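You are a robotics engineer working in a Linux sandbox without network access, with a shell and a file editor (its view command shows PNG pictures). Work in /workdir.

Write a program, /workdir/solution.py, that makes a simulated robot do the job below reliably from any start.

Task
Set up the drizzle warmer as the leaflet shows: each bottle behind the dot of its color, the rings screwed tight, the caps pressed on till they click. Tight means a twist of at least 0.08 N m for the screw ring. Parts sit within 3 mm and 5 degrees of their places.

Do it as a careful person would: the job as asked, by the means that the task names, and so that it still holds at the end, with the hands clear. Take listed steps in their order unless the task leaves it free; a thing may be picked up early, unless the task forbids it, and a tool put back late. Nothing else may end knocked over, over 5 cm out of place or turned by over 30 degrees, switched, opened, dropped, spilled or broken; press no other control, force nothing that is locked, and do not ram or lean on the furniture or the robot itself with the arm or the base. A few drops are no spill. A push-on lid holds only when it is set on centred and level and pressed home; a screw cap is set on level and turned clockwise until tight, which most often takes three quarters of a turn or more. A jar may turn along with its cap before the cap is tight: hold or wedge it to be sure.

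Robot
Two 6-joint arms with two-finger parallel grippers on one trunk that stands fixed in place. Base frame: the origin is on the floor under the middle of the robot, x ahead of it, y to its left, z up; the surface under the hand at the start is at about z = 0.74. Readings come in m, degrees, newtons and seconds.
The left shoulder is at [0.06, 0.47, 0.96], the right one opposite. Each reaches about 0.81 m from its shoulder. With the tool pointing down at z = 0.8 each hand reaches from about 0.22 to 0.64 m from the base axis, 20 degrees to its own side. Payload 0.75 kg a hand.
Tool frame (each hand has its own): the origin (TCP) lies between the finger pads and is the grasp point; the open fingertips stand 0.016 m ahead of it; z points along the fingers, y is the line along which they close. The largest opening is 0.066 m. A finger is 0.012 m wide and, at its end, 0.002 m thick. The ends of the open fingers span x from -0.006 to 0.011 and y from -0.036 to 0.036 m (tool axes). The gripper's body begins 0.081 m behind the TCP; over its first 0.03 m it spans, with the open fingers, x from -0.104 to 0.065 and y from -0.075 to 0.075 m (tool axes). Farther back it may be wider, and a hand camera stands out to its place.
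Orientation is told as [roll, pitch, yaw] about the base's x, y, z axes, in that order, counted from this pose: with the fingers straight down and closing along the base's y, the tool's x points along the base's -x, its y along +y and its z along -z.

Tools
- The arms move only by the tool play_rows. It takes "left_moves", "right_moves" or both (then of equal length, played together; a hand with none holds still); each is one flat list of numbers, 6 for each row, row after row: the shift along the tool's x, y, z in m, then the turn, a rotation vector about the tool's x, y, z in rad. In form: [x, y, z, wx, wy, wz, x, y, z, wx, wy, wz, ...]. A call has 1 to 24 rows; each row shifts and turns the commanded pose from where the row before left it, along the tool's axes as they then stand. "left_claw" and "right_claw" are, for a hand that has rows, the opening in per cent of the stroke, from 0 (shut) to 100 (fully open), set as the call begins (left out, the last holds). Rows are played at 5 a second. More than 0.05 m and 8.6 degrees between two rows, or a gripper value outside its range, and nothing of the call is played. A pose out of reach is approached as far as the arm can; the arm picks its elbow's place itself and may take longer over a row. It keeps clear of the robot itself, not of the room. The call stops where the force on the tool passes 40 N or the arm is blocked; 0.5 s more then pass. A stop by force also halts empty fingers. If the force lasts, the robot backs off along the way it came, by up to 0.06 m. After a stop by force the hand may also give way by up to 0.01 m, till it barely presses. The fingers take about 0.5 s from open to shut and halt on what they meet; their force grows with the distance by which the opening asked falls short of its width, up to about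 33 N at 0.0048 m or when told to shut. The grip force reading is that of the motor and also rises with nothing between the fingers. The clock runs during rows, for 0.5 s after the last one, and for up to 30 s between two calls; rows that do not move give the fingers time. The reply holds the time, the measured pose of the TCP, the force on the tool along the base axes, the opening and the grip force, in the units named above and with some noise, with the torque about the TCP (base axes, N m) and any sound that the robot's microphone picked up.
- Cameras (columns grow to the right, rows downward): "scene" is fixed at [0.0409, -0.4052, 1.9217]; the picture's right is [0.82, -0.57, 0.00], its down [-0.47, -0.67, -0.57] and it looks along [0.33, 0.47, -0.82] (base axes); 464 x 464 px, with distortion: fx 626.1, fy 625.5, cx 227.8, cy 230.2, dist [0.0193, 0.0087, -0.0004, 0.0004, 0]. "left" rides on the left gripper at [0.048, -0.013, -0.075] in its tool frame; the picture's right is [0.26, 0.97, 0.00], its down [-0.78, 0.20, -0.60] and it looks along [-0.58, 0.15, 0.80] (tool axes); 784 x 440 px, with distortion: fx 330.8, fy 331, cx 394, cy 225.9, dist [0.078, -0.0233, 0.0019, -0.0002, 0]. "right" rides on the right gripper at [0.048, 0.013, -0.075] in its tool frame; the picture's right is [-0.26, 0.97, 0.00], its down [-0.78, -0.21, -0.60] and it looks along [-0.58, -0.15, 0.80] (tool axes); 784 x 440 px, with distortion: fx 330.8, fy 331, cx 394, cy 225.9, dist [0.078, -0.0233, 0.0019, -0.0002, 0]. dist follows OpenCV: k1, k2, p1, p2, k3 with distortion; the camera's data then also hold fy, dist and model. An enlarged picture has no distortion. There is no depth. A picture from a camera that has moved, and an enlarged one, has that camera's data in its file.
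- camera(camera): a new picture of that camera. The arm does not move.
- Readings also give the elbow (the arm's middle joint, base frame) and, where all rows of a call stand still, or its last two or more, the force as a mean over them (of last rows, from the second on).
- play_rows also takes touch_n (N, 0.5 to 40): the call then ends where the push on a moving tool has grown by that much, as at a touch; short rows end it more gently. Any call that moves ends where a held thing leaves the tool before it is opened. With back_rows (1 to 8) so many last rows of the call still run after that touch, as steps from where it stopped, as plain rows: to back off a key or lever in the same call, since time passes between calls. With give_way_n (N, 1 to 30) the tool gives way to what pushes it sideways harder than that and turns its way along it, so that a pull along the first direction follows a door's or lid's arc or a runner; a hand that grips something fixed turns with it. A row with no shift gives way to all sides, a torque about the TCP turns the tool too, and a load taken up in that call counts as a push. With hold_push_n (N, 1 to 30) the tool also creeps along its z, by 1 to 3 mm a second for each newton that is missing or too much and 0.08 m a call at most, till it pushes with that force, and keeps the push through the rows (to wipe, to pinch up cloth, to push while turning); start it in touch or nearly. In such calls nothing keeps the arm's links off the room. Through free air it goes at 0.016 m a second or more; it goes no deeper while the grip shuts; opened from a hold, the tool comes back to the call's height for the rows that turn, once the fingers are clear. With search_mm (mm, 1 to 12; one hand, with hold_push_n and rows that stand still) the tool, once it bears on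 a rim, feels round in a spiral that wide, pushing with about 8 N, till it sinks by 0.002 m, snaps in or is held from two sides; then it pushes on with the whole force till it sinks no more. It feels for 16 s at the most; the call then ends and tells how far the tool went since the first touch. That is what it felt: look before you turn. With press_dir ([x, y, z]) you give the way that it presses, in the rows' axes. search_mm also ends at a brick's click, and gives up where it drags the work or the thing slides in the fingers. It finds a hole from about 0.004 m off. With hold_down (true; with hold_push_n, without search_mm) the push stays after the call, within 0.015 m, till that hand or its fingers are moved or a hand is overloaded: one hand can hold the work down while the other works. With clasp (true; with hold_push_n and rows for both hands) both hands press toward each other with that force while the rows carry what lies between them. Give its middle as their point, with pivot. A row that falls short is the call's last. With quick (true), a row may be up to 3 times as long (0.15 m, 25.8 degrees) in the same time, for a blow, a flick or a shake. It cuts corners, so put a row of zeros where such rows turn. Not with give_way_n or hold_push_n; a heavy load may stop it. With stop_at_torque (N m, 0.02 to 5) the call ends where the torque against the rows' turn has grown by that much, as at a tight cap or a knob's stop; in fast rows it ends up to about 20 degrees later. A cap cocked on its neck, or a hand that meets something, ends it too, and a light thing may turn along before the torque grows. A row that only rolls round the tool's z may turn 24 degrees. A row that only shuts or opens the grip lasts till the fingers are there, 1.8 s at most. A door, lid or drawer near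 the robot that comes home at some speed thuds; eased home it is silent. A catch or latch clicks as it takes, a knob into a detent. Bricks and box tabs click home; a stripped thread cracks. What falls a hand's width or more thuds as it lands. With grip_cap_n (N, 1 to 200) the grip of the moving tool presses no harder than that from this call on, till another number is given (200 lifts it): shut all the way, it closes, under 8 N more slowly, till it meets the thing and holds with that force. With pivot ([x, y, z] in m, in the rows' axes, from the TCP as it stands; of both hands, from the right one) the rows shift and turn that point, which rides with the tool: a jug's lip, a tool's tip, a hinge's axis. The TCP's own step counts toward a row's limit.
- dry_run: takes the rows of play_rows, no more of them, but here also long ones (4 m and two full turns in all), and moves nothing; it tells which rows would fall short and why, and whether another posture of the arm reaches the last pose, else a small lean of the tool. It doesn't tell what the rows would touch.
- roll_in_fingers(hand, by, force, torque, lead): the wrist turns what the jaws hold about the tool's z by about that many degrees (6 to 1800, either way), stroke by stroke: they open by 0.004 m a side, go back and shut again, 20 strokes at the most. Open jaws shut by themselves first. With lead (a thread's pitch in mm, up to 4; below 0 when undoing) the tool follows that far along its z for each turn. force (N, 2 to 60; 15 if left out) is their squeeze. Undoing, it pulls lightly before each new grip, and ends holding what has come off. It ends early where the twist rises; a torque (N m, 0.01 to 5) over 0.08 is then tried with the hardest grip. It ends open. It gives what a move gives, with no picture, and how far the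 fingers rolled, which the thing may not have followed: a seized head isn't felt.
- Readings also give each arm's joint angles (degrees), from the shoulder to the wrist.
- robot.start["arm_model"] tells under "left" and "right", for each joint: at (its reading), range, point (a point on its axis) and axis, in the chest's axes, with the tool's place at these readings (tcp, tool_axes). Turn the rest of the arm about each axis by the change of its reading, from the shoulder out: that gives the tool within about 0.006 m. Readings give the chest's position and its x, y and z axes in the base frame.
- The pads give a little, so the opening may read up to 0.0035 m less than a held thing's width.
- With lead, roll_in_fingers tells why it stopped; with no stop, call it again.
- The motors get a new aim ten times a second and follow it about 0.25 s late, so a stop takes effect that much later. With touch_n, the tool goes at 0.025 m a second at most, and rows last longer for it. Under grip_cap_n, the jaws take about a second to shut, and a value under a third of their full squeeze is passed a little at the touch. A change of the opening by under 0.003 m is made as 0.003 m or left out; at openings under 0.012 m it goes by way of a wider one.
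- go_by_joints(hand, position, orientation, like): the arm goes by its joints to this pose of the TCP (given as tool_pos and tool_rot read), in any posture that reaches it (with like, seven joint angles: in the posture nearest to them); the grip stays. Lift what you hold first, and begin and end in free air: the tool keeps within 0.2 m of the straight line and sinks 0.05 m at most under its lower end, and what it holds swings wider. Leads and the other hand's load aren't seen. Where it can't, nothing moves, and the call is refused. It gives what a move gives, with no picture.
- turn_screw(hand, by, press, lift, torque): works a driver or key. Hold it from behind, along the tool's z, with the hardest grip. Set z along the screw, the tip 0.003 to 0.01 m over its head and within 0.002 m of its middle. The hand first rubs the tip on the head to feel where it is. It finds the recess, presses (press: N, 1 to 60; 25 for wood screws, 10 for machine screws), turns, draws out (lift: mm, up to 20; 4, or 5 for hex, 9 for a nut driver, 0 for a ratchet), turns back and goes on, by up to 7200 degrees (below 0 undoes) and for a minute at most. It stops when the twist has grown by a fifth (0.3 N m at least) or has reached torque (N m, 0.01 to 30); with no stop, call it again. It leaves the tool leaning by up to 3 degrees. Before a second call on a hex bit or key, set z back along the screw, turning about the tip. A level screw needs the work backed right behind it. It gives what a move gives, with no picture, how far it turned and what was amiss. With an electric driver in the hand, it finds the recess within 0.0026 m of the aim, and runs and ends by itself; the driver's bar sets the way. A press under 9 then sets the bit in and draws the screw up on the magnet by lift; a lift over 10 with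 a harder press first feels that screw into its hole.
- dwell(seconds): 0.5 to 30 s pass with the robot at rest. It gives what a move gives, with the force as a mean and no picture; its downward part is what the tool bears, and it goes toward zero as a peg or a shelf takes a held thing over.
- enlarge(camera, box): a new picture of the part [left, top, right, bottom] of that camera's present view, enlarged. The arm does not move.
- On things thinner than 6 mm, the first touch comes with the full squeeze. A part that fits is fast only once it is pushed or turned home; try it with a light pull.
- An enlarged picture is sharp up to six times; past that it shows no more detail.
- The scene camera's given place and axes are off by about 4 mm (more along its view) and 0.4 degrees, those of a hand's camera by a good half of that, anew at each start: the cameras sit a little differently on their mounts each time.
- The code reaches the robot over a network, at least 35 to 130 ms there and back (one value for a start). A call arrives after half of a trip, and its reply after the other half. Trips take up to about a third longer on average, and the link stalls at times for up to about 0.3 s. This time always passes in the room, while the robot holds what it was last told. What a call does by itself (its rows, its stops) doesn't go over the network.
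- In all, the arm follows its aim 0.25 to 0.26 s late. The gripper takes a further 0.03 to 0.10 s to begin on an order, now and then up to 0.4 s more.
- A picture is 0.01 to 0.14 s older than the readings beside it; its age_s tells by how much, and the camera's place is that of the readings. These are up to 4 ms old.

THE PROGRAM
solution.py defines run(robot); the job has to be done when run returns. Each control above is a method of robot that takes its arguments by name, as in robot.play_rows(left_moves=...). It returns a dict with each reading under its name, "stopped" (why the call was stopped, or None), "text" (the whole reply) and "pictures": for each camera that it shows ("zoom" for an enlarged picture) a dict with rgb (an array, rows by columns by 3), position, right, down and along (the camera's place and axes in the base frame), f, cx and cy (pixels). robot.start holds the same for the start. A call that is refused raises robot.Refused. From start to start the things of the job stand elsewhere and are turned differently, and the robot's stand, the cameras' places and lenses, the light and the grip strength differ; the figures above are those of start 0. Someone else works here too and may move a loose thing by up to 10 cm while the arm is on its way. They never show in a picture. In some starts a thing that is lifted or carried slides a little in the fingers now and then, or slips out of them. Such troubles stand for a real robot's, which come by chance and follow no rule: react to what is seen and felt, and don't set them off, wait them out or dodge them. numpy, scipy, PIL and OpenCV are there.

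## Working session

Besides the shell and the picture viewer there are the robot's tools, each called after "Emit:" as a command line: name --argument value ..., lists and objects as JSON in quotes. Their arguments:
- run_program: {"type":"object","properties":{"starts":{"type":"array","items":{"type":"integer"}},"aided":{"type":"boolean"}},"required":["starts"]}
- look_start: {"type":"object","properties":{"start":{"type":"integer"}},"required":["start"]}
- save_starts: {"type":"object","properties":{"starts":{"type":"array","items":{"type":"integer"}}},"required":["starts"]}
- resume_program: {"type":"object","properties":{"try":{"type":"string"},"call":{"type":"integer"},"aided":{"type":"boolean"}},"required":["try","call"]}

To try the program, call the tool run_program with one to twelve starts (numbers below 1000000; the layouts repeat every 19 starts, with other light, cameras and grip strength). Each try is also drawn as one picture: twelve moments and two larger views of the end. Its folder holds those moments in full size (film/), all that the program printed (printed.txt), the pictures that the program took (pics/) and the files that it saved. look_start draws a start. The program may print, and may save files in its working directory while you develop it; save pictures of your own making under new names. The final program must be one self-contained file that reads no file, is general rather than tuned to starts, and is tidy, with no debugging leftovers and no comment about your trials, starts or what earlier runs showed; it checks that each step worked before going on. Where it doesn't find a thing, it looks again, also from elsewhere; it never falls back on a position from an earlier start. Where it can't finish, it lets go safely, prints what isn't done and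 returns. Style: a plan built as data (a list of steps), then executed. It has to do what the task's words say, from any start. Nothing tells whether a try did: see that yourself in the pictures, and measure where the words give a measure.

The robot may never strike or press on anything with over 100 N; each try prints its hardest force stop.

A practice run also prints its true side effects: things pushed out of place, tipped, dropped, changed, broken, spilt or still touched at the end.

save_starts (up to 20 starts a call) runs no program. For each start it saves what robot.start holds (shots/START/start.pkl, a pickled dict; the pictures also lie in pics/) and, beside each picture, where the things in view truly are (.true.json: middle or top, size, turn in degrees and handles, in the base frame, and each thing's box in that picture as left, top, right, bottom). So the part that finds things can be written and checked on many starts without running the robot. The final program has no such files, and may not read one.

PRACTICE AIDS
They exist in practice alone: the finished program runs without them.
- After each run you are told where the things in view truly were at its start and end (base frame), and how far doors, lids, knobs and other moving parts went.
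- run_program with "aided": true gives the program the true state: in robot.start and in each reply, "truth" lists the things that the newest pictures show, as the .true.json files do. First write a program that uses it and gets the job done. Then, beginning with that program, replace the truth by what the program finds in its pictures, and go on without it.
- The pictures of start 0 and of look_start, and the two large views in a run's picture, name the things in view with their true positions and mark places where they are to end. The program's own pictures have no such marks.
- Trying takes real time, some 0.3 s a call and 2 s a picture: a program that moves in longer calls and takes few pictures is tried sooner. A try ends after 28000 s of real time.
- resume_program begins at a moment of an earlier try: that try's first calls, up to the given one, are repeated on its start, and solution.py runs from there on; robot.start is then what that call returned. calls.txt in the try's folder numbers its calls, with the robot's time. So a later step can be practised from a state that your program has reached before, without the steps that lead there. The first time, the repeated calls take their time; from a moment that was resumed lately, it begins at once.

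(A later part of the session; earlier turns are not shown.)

```bash
cd /workdir && ls && wc -l src/*.py && cat build.sh && cat exp/x_r.py
```

```text
__pycache__
build.sh
exp
pics
runs
shots
solution.py
src
start0
tmp
    28 src/00_head.py
    84 src/10_geom.py
    75 src/20_kin.py
   106 src/25_view.py
   258 src/26_shape.py
   162 src/27_parts.py
   299 src/30_arm.py
   162 src/40_calib.py
   109 src/45_map.py
   240 src/46_find.py
    91 src/50_terrain.py
    90 src/55_route.py
   340 src/60_world.py
   158 src/65_handling.py
   536 src/70_job.py
    57 src/90_run.py
  2795 total
#!/bin/bash
# build.sh [extra files appended]
cd /workdir; cat src/[0-9]*.py "$@" > solution.py; python -m py_compile solution.py
def test(job):
    w=job.world;a=w.arms[0];W=job.one('warmer').pose
    a.grip(.03)
    for t in w.things: print(t.kind.name,apply(inverse(W),t.middle)/MM,end=';')
    print()
    for tilt in(37.5,45,52.5,60,68):
        P=W@hand_pose(np.array([-.146,.102,.095]),90*DEG,tilt*DEG)
        w.travel(a,shifted(P,Z*.02));a.drop(P,shifted(P,Z*.015))
        low=shifted(P,-Z*(.095-.021))
        a.lower(low,press=9*MM,stride=3*MM)
        H=inverse(W)@a.here;pts=apply(H,PALM_POINTS)
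        print('tilt',tilt,'true %.1f'%(np.arccos(-H[2,2])/DEG),'tcp',H[:3,3]/MM,'model low %.1f'%(pts[:,2].min()/MM-50),'F',_force(a),'over %.1f'%((a.here-a.aim)[2,3]/MM))
        cv2.imwrite('zoom%d.png'%tilt,a.robot.enlarge(camera='scene',box=[155,95,245,185])['pictures']['zoom']['rgb'][...,::-1])
        a.lift(.06)
D.more=400
resumed('045_start4',73,test)
```

```bash
cd /workdir && cat src/70_job.py
```

```text
# ---------------------------------------------------------------------------------------------
# The steps of the job
# ---------------------------------------------------------------------------------------------

SEATS = {"cover": [(0, COVER_SEAT)], "bottle": [(x, BOTTLE_SEAT) for x in SLOT_X],
         "cap": [(x, BOTTLE_SEAT + CAP_SEAT) for x in SLOT_X], "ring": [(x, BOTTLE_SEAT + RING_SEAT) for x in SLOT_X]}
LINER_TOP, NECK_TOP, NOZZLE_TOP = LINER_SEAT + 46 * MM, BOTTLE.height, NOZZLE_SEAT + NOZZLE.height
PROBE_MOUTH = flat(PROBE_HOLE[0] * MM, PROBE_HOLE[1] * MM, WARMER_TOP)
# Beyond EASY_REACH the warmer is hooked at HOOK and shifted by PULL, both in its own frame.
EASY_REACH, HOOK, PULL = 0.67, np.array([55, 0, 44]) * MM, flat(0, -44 * MM, 0, -9 * DEG)
NECK, SPOUT = Shape(*BOTTLE.lofts[1:]), Shape(*NOZZLE.lofts[1:])
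MOUTH = Shape(Loft([(20, 8), (50, 8)], at=PROBE_HOLE), WARMER.lofts[2])
# Where to aim, in mm along and across the hand, when an insertion has missed.
FEELING_ROUND = [(0, 0), (0, 0), (1.2, 0), (-1.2, 0), (0, 1.2)]
PECKS = [[(0, 0), (2.5, 0), (-2.5, 0)], [(0, 2.2), (0, -2.2), (0, 0)], [(5, 0), (-5, 0), (2.5, 2.5)],
         [(-2.5, -2.5), (2.5, -2.5), (-2.5, 2.5)]]
# How far a boxy part is pushed into its first corner (mm, along and across), try by try.
CORNER_PUSHES = [(1.2, 2), (2.2, 2.5), (1.2, 2), (0.4, 3), (3, 2)]
BOTTLE_PUSHES = [(1.5, 1.5), (1.5, 1.5), (2.5, 2.5), (0.7, 0.7)]
RING_GRIP, SNUG, TIGHT = 17, 0.066, 0.11
SWING_STEP, SLOW_STEP, BOTTLE_PLAY = np.array([5, 3, 7]) * DEG
LOOSE_TURNING, FULL_TURNING, MOST_TURNING = np.array([850, 1150, 2000]) * DEG


def raised(pose, height):
    return pose @ frame(Z * height)


def hover(world, arm, pose):
    """Holds the part above a pose, so that the camera sees past it to what lies there."""
    tool = arm.load.tool_for(pose)
    step = -tool[:3, :3] @ [18 * MM, 0, 30 * MM]
    world.travel(arm, shifted(tool, np.r_[step[:2], max(step[2], 28 * MM)]))


def tip_in(arm, rim, half, tilts, way, push, deep, end):
    """Brings a boxy part into (way 1) or over (way -1) a rim: one corner first, then the rest.

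    `rim` is the part's pose with its foot level with the rim; the other arguments are in mm and degrees.
    """
    load, sides = arm.load, np.sign((arm.shoulder - rim[:3, 3]) @ rim[:3, :2])
    corner = np.r_[sides * half, 0] * MM
    pitch, roll = rim[:3, 1] * sides[0] * tilts[0] * DEG, -rim[:3, 0] * sides[1] * tilts[1] * DEG

    def tool(spin, toward_corner, height):
        step = np.r_[sides * way * toward_corner, height] * MM
        return load.tool_for(shifted(swung(rim, apply(rim, corner), spin), rim[:3, :3] @ step))

    top = tool(pitch + roll, -3, 16)
    arm.settle(tool(pitch + roll, -3, 3), top, apply(load.hold, corner), MM)
    arm.drop(tool(pitch + roll, -3, -deep), top)
    arm.through([tool(spin, np.array(push), -deep) for spin in (pitch + roll, roll, np.zeros(3))])
    arm.through([tool(np.zeros(3), 0, -end)], 4 * MM)


def set_on(arm, pose, deep, aim):
    """Lowers a round part onto a pose, off it by `aim`, and `deep` beyond it."""
    forward = -unit(arm.here[:3, 0] * [1, 1, 0])
    goal = shifted(arm.load.tool_for(pose), np.dot(aim, [forward, np.cross(Z, forward)]) * MM)
    top = shifted(goal, Z * 14 * MM)
    arm.settle(shifted(goal, Z * 3 * MM), top, arm.load.hold[:3, 3])
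    arm.drop(shifted(goal, -Z * deep), top)


def press_home(arm, goal):
    """Presses straight down, harder and harder; returns whether a click was heard."""
    for _ in range(13):
        miss = difference(goal, arm.here)
        free = arm.play([nudged(arm.aim, np.r_[0.7 * miss[:2], -3 * MM, 0.5 * miss[3:]])])
        clicked = any("heard" in line and ("snap" in line or "click" in line) for line in arm.reply["text"].splitlines())
        if clicked or not free or miss[2] > 4 * MM:
            break
    return clicked


def sunk(turned):
    """How far a ring has gone down its thread after being turned that far."""
    return np.minimum(turned / FULL_TURNING, 1) * (RING_START - RING_SEAT)


def short_of(arm, seat):
    """How far the held part is above its seat."""
    return arm.load.thing.pose[2, 3] - seat[2, 3]


def seated(arm, seat, slack=2.5 * MM):
    """Whether the held part has come down to its seat without giving way between the fingers."""
    if short_of(arm, seat) < slack:
        with contextlib.suppress(Setback):
            check_hold(arm)
    thing = arm.load.thing
    return short_of(arm, seat) < slack and lean_of(thing.pose) < min(3 * MM / thing.kind.shape.radius, 6 * DEG)


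def check_seat(thing, fit):
    """Counts a part as loose again unless the fit shows it upright on its seat."""
    shape = thing.kind.shape
    rise = apply(fit.pose - thing.pose, shape.surface[:, [0]] * X)[:, 2]
    thing.lost = fit.support < SEEN * thing.kind.sure
    if thing.lost or abs(rise).max() > (4 if shape.long else 3) * MM or lean_of(fit.pose) > 5 * DEG:
        thing.pose, thing.placed, thing.lost = fit.pose, False, thing.lost or shape.long
        raise Setback(f"the {thing.kind.name} does not sit as it should")


class Job:
    def __init__(self, robot):
        self.world = World(robot)
        self.stacks = [{} for _ in SLOT_X]
        self.turned = [0.0 for _ in SLOT_X]
        self.drawn = False

    def one(self, name):
        thing = self.world.all(name)[0]
        if thing.lost:
            self.world.find_again(thing)
        return thing

    def loose(self, name):
        return [thing for thing in self.world.all(name) if not thing.placed]

    def solids(self, but=()):
        """What may hide some of the warmer and its contents."""
        held = [arm.load.thing for arm in self.world.arms if arm.load]
        return [thing.solid for thing in self.world.things
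                if (thing.placed and thing.kind.name != "liner" or thing in held) and thing not in but]

    def finish(self, arm, seat, slot=None):
        """Lets go of a part that has reached its seat."""
        thing = arm.load.thing
        let_go(arm)
        thing.pose, thing.placed = seat, True
        if slot is not None:
            self.stacks[slot][thing.kind.name] = thing
        return thing

    # -- looking

    def survey(self):
        world = self.world
        views = world.photograph()
        world.take_stock(views)
        for kind in KINDS.values():
            world.things += [Thing(kind, flat(0.4, 0.2, TABLE), 0) for _ in range(kind.count - len(world.all(kind.name)))]
        world.things = [thing for thing in world.things if len(thing.kind.holds) or thing.kind.name == "warmer"
                        or thing.support > thing.kind.sure]
        for thing in sorted(world.things, key=lambda thing: -thing.support):
            if thing.support < thing.kind.sure or thing.kind.name == "cap" and lean_of(thing.pose) > 45 * DEG:
                world.find_again(thing)
        world.match_colours(views)

    def sight(self, thing, view):
        """Fits the warmer or its cover to a view; returns whether it is where it was."""
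        fit = Fit(thing.kind.shape, thing.pose, [view], on_table(thing, 1.5), self.solids([thing]))
        if fit.support > 0.8 * thing.kind.sure:
            self.world.relocate(thing, fit.pose)
        return fit.support > 0.8 * thing.kind.sure

    def sight_from_beside(self, arm, name, pose, offset):
        """Holds the part beside the pose that it is to come to, and looks at it and at what it goes onto."""
        world, thing = self.world, self.one(name)
        hiders = self.solids([thing, arm.load.thing])
        for goal in world.stand_offs(arm, pose, offset, thing, hiders)[:5:2]:
            world.travel(arm, goal)
            view = arm.look()
            check_hold(arm, view if arm.load.thing.kind.shape.long else None)
            if self.sight(thing, view):
                return thing.pose
        self.one("warmer").lost = True
        raise Setback(f"the {name} is not where it was")

    def sight_top(self, slot, view):
        """Finds the top of a bottle, or of the nozzle on it, and returns the bottle's pose."""
        stack = self.stacks[slot]
        own = stack.get("nozzle", stack["bottle"])
        shape = SPOUT if "ring" in stack else NOZZLE if "nozzle" in stack else NECK
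        fit = Fit(shape, own.pose, [view], freedoms((1.5, 1.5, 0.2)), self.solids([own, stack["bottle"]]))
        if fit.support < SEEN * own.kind.sure:
            self.one("warmer").lost = True
            raise Setback(f"the top of bottle {slot + 1} is not where it was")
        step = (fit.pose - own.pose)[:3, 3] * [1, 1, 0]
        for thing in stack.values():
            thing.pose = shifted(thing.pose, step)
        return stack["bottle"].pose

    def aim_at_top(self, arm, slot, level):
        """Looks at the held part and the bottle's top in one picture; returns the bottle's pose."""
        over = raised(self.stacks[slot]["bottle"].pose, level)
        hover(self.world, arm, over)
        view = arm.look(np.vstack([arm.load.thing.points, over[:3, 3] - Z * 15 * MM]), 16 * MM)
        check_hold(arm, view)
        return self.sight_top(slot, view)

    def look_over(self, slot):
        """Looks at a bottle from three sides; returns the fit of every part of its stack, and its yaw."""
        world, stack = self.world, self.stacks[slot]
        bottle, solids = stack["bottle"], self.solids(stack.values()) + [self.one("warmer").solid]
        views = world.examine(apply(bottle.pose, Z * (RING_SEAT + 8 * MM)), 0.04, 3, world.arms[:1])
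        fits = {}
        for name, thing in stack.items():
            freedom = freedoms((1.5, 1.5, 1), (0.5, 0.5, 4)) if thing is bottle else freedoms((1.5, 1.5, 3), (2, 2, 0))
            others = solids + [other.solid for other in stack.values() if other is not thing]
            fits[name] = Fit(thing.kind.shape, thing.pose, views, freedom, others)
            if thing is bottle:
                singles = [Fit(BOTTLE, fits[name].pose, [view], freedoms((0.6, 0.6, 0.6), (0, 0, 3)), others) for view in views]
        yaws = [wrap(yaw_of(fit.pose) - yaw_of(self.one("cover").pose), np.pi / 2) for fit in (fits["bottle"], *singles)]
        return fits, float(np.median(yaws))

    # -- liner, cover and bottles

    def aim_at_warmer(self, arm, level):
        """Looks at the held part and the warmer from beside it, then brings the part over it."""
        warmer = self.sight_from_beside(arm, "warmer", raised(self.one("warmer").pose, level), np.array([-0.11, 0, 0.08]))
        self.world.travel(arm, shifted(arm.load.tool_for(raised(warmer, level)), Z * 0.035))
        return warmer

    def leave_in_well(self, arm, seat):
        """Lets go of the liner or the cover and looks whether it has stayed level on its seat."""
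        thing = self.finish(arm, seat)
        freedom = freedoms((1, 1, 2), (0.5, 1.5, 0.3), seat[:3, :3])
        check_seat(thing, Fit(thing.kind.shape, seat, [arm.look()], freedom))

    def put_liner(self):
        world = self.world
        arm = bring(world, world.all("liner"), raised(self.one("warmer").pose, LINER_SEAT + 12 * MM), 0.04)
        for push in CORNER_PUSHES:
            warmer = self.aim_at_warmer(arm, WARMER_TOP)
            rim, seat = raised(warmer, WARMER_TOP), raised(warmer, LINER_SEAT)
            tip_in(arm, rim, (115, 25), (2.5, 10), 1, push, 5, 12)
            tips = apply(arm.load.tool_for(seat), [FINGERTIP + side * Y * STROKE / 2 for side in (1, -1)])
            early = max(TABLE + WARMER_TOP + 2 * MM - tips[:, 2].min(), 0)
            if short_of(arm, rim) < -4 * MM:
                arm.lower(arm.load.tool_for(raised(seat, early or -2 * MM)), arm.load.hold[:3, 3], 6 * MM, 8 * MM)
            if seated(arm, seat, early + 2.5 * MM):
                self.leave_in_well(arm, seat)
                return
            arm.lift(0.05)
        raise Setback("the liner does not go into the well")

    def draw_warmer_near(self):
        """If the warmer's far end is hard to reach, two fingers in the liner pull it a little nearer."""
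        world, arm, warmer = self.world, self.world.arms[0], self.one("warmer")
        if self.drawn or norm(((warmer.pose @ PROBE_MOUTH)[:3, 3] - arm.shoulder)[:2]) < EASY_REACH:
            return
        terrain = world.terrain([warmer, *world.all("liner")])
        hooks = np.array([hand_pose(HOOK, 90 * DEG, tilt * DEG) @ frame(-FINGERTIP) for tilt in range(0, 45, 3)])
        costs = pose_costs(arm, warmer.pose @ hooks, STROKE, terrain, Z * 0.04)
        if not np.isfinite(costs.min()) or terrain.gaps(apply(warmer.pose @ PULL, WARMER.surface)).min() < 3 * MM:
            return
        hook = hooks[costs.argmin()]
        arm.grip(STROKE)
        world.travel(arm, shifted(warmer.pose @ hook, Z * 0.09))
        if not self.sight(warmer, arm.look()):
            warmer.lost = True
            raise Setback("the warmer is not where it was")
        start = warmer.pose
        arm.settle(shifted(start @ hook, Z * 0.025), shifted(start @ hook, Z * 0.04), FINGERTIP, 1.5 * MM)
        arm.drop(start @ hook, shifted(start @ hook, Z * 0.03))
        self.drawn = warmer.lost = True
        arm.through([start @ PULL @ hook], 3 * MM)
        for _ in range(3):
            arm.slide(np.clip(arm.miss(start @ PULL @ hook, FINGERTIP), -5 * MM, 5 * MM))
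        arm.rest()
        arm.lift(0.05)
        world.relocate(warmer, arm.here @ inverse(hook))
        world.find_again(warmer)

    def put_cover(self):
        world = self.world
        arm = bring(world, world.all("cover"), raised(self.one("warmer").pose, COVER_SEAT), 0.03, world.all("liner"))
        for push in CORNER_PUSHES:
            warmer = self.aim_at_warmer(arm, LINER_TOP)
            seat = raised(warmer, COVER_SEAT)
            tip_in(arm, raised(warmer, LINER_TOP), (116, 26), (2, 9), -1, push, 5, 7)
            arm.lower(arm.load.tool_for(raised(seat, -4 * MM)), arm.load.hold[:3, 3], 6 * MM, 8 * MM)
            if seated(arm, seat, 2 * MM):
                self.leave_in_well(arm, seat)
                return
            arm.lift(0.03)
        raise Setback("the cover does not go onto the liner")

    def bottle_seat(self, slot):
        return self.one("cover").pose @ flat(SLOT_X[slot] * MM, 0, BOTTLE_SEAT - COVER_SEAT)

    def clear_parts(self, *coming):
        """Brings forward the small parts that could not be reached once the `coming` ones are in place."""
        world, warmer = self.world, self.one("warmer").pose
        later = [Thing(KINDS[name], warmer @ flat(x * MM, 0, level)) for name in coming for x, level in SEATS[name]]
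        for name in ("nozzle", "ring", "cap", "thermometer"):
            for thing in self.loose(name):
                if thing.lost:
                    world.find_again(thing)
                move = world.clearing_move(thing, later)
                if move and np.isfinite(move.cost):
                    take(world, move)
                    set_down(world, move.arm)

    def put_bottle(self, slot):
        world = self.world
        self.one("warmer")
        bottles = [bottle for bottle in world.all("bottle") if bottle.slot == slot]
        arm = bring(world, bottles, self.bottle_seat(slot), 0.06)
        depth = COVER_SEAT + COVER.height - BOTTLE_SEAT
        for push in BOTTLE_PUSHES:
            self.sight_from_beside(arm, "cover", raised(self.bottle_seat(slot), depth), Z * 0.03)
            seat = self.bottle_seat(slot)
            world.travel(arm, arm.load.tool_for(raised(seat, depth + 0.028)))
            tip_in(arm, raised(seat, depth), (18, 18), (7, 7), 1, push, 4, 12)
            arm.lower(arm.load.tool_for(raised(seat, -2 * MM)), arm.load.hold[:3, 3], 6 * MM, 10 * MM)
            if short_of(arm, seat) < 2.5 * MM:
                self.finish(arm, seat, slot)
                return
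            arm.lift(0.03)
        raise Setback(f"bottle {slot + 1} does not go into its hole")

    # -- nozzles, rings and caps

    def bring_to_bottle(self, name, slot, level):
        """Takes up a loose part for a bottle; one that sits badly on that bottle comes first."""
        self.one("warmer")
        stack = self.stacks[slot]
        parts = [stack.pop(name)] if name in stack else self.loose(name)
        return bring(self.world, parts, raised(stack["bottle"].pose, level), 0.045, list(stack.values()))

    def put_nozzle(self, slot):
        arm = self.bring_to_bottle("nozzle", slot, NOZZLE_SEAT)
        for aim in FEELING_ROUND:
            bottle = self.aim_at_top(arm, slot, NECK_TOP)
            seat = raised(bottle, NOZZLE_SEAT)
            set_on(arm, raised(bottle, NECK_TOP), 7 * MM, aim)
            if short_of(arm, seat) < 4 * MM:
                arm.slide(-Z * 4 * MM)
            if seated(arm, seat):
                check_seat(self.finish(arm, seat, slot), self.look_over(slot)[0]["nozzle"])
                return
            arm.lift(0.02)
        raise Setback(f"no nozzle goes onto bottle {slot + 1}")

    def put_ring(self, slot):
        stack, back = self.stacks[slot], BOTTLE_PLAY
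        if "ring" not in stack:
            self.lay_ring(slot)
        for _ in range(3):
            self.screw_ring(slot, back)
            fits, yaw = self.look_over(slot)
            if fits["ring"].pose[2, 3] > stack["ring"].pose[2, 3] + 2.2 * MM:
                raise Setback(f"the ring of bottle {slot + 1} has stuck on its way down")
            if abs(yaw) < 3.5 * DEG:
                return
            back = np.clip(back - 0.8 * yaw, 0.4 * BOTTLE_PLAY, 1.6 * BOTTLE_PLAY)
        print(f"Bottle {slot + 1} may not stand quite square in its hole.")

    def lay_ring(self, slot):
        arm = self.bring_to_bottle("ring", slot, RING_START)
        for aim in FEELING_ROUND:
            bottle = self.aim_at_top(arm, slot, NOZZLE_TOP)
            seat = raised(bottle, RING_START)
            set_on(arm, raised(bottle, NOZZLE_TOP), 28 * MM, aim)
            arm.lower(arm.load.tool_for(raised(seat, -2 * MM)), arm.load.hold[:3, 3], 4 * MM, 3 * MM)
            if short_of(arm, seat) < 2.5 * MM:
                self.finish(arm, seat, slot)
                return
            arm.lift(0.045)
        raise Setback(f"no ring goes onto bottle {slot + 1}")

    def swing(self, slot):
        """Tool poses round a bottle's ring, in clockwise order, at the least pitch that leaves room to turn."""
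        arm, stack = self.world.arms[0], self.stacks[slot]
        centre = apply(stack["bottle"].pose, Z * (RING_START + RING.height / 2))
        terrain = self.world.terrain(list(stack.values()))
        yaws = heading(centre - arm.shoulder) - np.arange(-30, 31) * SWING_STEP
        options = []
        for pitch in np.arange(0, 46, PITCH_STEP) * DEG:
            poses = np.array([hand_pose(centre, yaw, pitch) for yaw in yaws])
            poses = poses @ frame(-(FINGERTIP - 4 * MM * Z) if pitch else -(FINGERTIP - 5 * MM * Z) * Z)
            runs, _ = ndimage.label(pose_costs(arm, poses, opening_for(2 * RING.radius), terrain, Z * 0.02) < 6 + 3 * pitch)
            if runs.any():
                longest = poses[runs == np.bincount(runs[runs > 0]).argmax()]
                options.append((min(len(longest), 24) - pitch / DEG / 3, longest))
        if not options:
            raise Setback(f"the hand cannot turn round bottle {slot + 1}")
        return max(options, key=lambda option: option[0])[1]

    def reach_ring(self, slot):
        """Brings the open fingers down round a ring; returns the swing that begins there."""
        arm, stack = self.world.arms[0], self.stacks[slot]
        arm.grip(opening_for(2 * RING.radius))
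        self.one("warmer")
        poses = self.swing(slot)
        self.world.travel(arm, shifted(poses[0], Z * 0.07))
        before = stack["bottle"].pose
        step = (self.sight_top(slot, arm.look(stack["nozzle"].points, 14 * MM)) - before)[:3, 3]
        first = shifted(poses[0], step - Z * sunk(self.turned[slot]))
        arm.settle(first, shifted(first, Z * 0.02), FINGERTIP, 0.8 * MM)
        arm.rest()
        return [shifted(pose, step) for pose in poses]

    def turn_through(self, poses, step=ROW_SPIN, **options):
        """Turns the hand round a ring; returns False if the turn was cut short."""
        arm = self.world.arms[0]
        if poses[0][2, 2] < -0.999:
            arm.spin(sum(wrap(yaw_of(a) - yaw_of(b)) for a, b in zip([arm.here, *poses], poses)), step, **options)
        else:
            arm.follow([arm.readings_for(pose) for pose in poses], **options)
        return not arm.reply["stopped"]

    def turn_by(self, slot, angle, **options):
        """Turns the hand slowly about a bottle's axis."""
        arm, axis = self.world.arms[0], self.stacks[slot]["bottle"].middle
        shares = np.linspace(0, 1, int(abs(angle) / SLOW_STEP) + 2)[1:]
        return self.turn_through([swung(arm.here, axis, Z * angle * share) for share in shares], SLOW_STEP, **options)

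    def hold_ring(self, slot):
        arm = self.world.arms[0]
        arm.grip(0, RING_GRIP * np.clip(1 + (self.turned[slot] - FULL_TURNING) / (2 * np.pi), 1, 2), rows=6)
        if abs(arm.opening - 2 * RING.radius) > 4 * MM:
            raise Setback(f"the fingers did not close on the ring of bottle {slot + 1}")

    def release_ring(self):
        self.world.arms[0].grip(opening_for(2 * RING.radius), rows=2)

    def stroke(self, slot, poses, idle, proving):
        """Turns the held ring through some poses; returns False as soon as it resists."""
        arm = self.world.arms[0]
        for first in range(0, len(poses), 14):
            late = self.turned[slot] + first * SWING_STEP > LOOSE_TURNING
            free = self.turn_through(poses[first:first + 14], SLOW_STEP if late or proving else 15 * DEG,
                                     stop_at_torque=SNUG if late and not proving else TIGHT)
            if not free or arm.twist > idle + TIGHT:
                arm.rest()
                return False
        return True

    def screw_ring(self, slot, back):
        """Turns a ring until it resists two strokes running; the bottle, dragged along, is then turned back."""
        arm, stack = self.world.arms[0], self.stacks[slot]
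        poses = self.reach_ring(slot)
        self.turn_by(slot, -SWING_STEP)
        idle, resisted, most = arm.twist, False, self.turned[slot] + MOST_TURNING
        while self.turned[slot] < most:
            depths = sunk(self.turned[slot] + np.arange(len(poses)) * SWING_STEP)
            path = [shifted(pose, -Z * depth) for pose, depth in zip(poses, depths)]
            for tolerance in (0.8 * MM, 1.5 * MM):
                if norm(arm.miss(path[1], FINGERTIP)) > tolerance:
                    arm.slide(0.7 * arm.miss(path[1], FINGERTIP))
            self.hold_ring(slot)
            if not resisted:
                arm.slide(-Z * (depths[-1] - depths[0]), [1])
            free = self.stroke(slot, path[2:10] if resisted else path[2:], idle, resisted)
            reached = int(np.argmin([abs(wrap(yaw_of(pose) - yaw_of(arm.here))) for pose in poses]))
            self.release_ring()
            if resisted and not free:
                self.hold_ring(slot)
                self.turn_by(slot, back)
                self.release_ring()
                arm.lift(0.065)
                stack["ring"].pose = raised(stack["bottle"].pose, RING_SEAT)
                return
            self.turn_through([shifted(pose, -Z * depths[reached]) for pose in poses[max(reached, 2):0:-1]])
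            self.turned[slot] += max((reached - 1) * SWING_STEP, 20 * DEG)
            resisted = not free
        raise Setback(f"the ring of bottle {slot + 1} does not come tight")

    def put_cap(self, slot):
        """The click tells that a cap is on. Without one it is pushed from above, and its height is measured."""
        stack = self.stacks[slot]
        if "cap" not in stack and self.lay_cap(slot):
            return
        cap = stack["cap"]
        for pushed in (False, True):
            fit = self.look_over(slot)[0]["cap"]
            if fit.support < SEEN * cap.kind.sure:
                del stack["cap"]
                check_seat(cap, fit)
            if pushed and fit.pose[2, 3] < cap.pose[2, 3] + 1.2 * MM or self.push_cap(slot, fit.pose):
                return
        raise Setback(f"the cap of bottle {slot + 1} does not click")

    def lay_cap(self, slot):
        """Sets a cap on a nozzle and presses it down; returns whether it has clicked."""
        arm = self.bring_to_bottle("cap", slot, CAP_SEAT)
        for aim in FEELING_ROUND:
            bottle = self.aim_at_top(arm, slot, NOZZLE_TOP)
            seat = raised(bottle, CAP_SEAT)
            set_on(arm, raised(bottle, NOZZLE_TOP), 5 * MM, aim)
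            if short_of(arm, raised(bottle, NOZZLE_TOP)) < -2 * MM:
                clicked = press_home(arm, arm.load.tool_for(seat))
                self.finish(arm, seat, slot)
                return clicked
            arm.lift(0.02)
        raise Setback(f"no cap goes onto bottle {slot + 1}")

    def push_cap(self, slot, pose):
        """Pushes on a cap with the shut fingers; returns whether it has clicked."""
        arm, poses = self.world.arms[0], self.swing(slot)
        goal = poses[len(poses) // 2]
        goal = shifted(goal, apply(pose, Z * CAP.height) - apply(goal, FINGERTIP))
        top = shifted(goal, Z * 15 * MM)
        self.world.travel(arm, shifted(goal, Z * 30 * MM))
        arm.grip(0, rows=3)
        arm.settle(shifted(goal, Z * 5 * MM), top, FINGERTIP, MM)
        arm.drop(goal, top)
        clicked = press_home(arm, goal)
        arm.rest()
        arm.lift(30 * MM)
        return clicked

    # -- thermometer

    def aim_at_hole(self, arm):
        """Looks at the held thermometer and at its hole; returns the pose of the hole's mouth."""
        warmer = self.sight_from_beside(arm, "warmer", self.one("warmer").pose @ PROBE_MOUTH, Z * 0.02)
        view = arm.look((warmer @ PROBE_MOUTH)[:3, 3], 20 * MM)
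        fit = Fit(MOUTH, warmer, [view], freedoms((1, 1, 0.2)), self.solids())
        mouth = (fit.pose if fit.support > 0.6 else warmer) @ PROBE_MOUTH
        self.world.travel(arm, arm.load.tool_for(raised(mouth, 0.02)))
        return mouth

    def put_thermometer(self):
        world, depth = self.world, WARMER_TOP - PROBE_SEAT
        arm = bring(world, world.all("thermometer"), raised(self.one("warmer").pose @ PROBE_MOUTH, -depth), 0.045)
        for aims in PECKS:
            mouth = self.aim_at_hole(arm)
            seat = raised(mouth, -depth)
            for aim in aims:
                set_on(arm, mouth, 6 * MM, aim)
                if short_of(arm, mouth) < -3.5 * MM:
                    arm.lower(arm.load.tool_for(raised(seat, -3 * MM)), arm.load.hold[:3, 3], 6 * MM, 6 * MM)
                    break
                arm.lift(0.012)
            if seated(arm, seat):
                probe = self.finish(arm, seat)
                views = world.examine(probe.middle + Z * 0.02, 0.04)
                check_seat(probe, Fit(PROBE, seat, views, freedoms((1, 1, 3), (2, 2, 0)), self.solids([probe])))
                return
            arm.lift(0.02 - short_of(arm, mouth))
        raise Setback("the thermometer does not go into its hole")
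```

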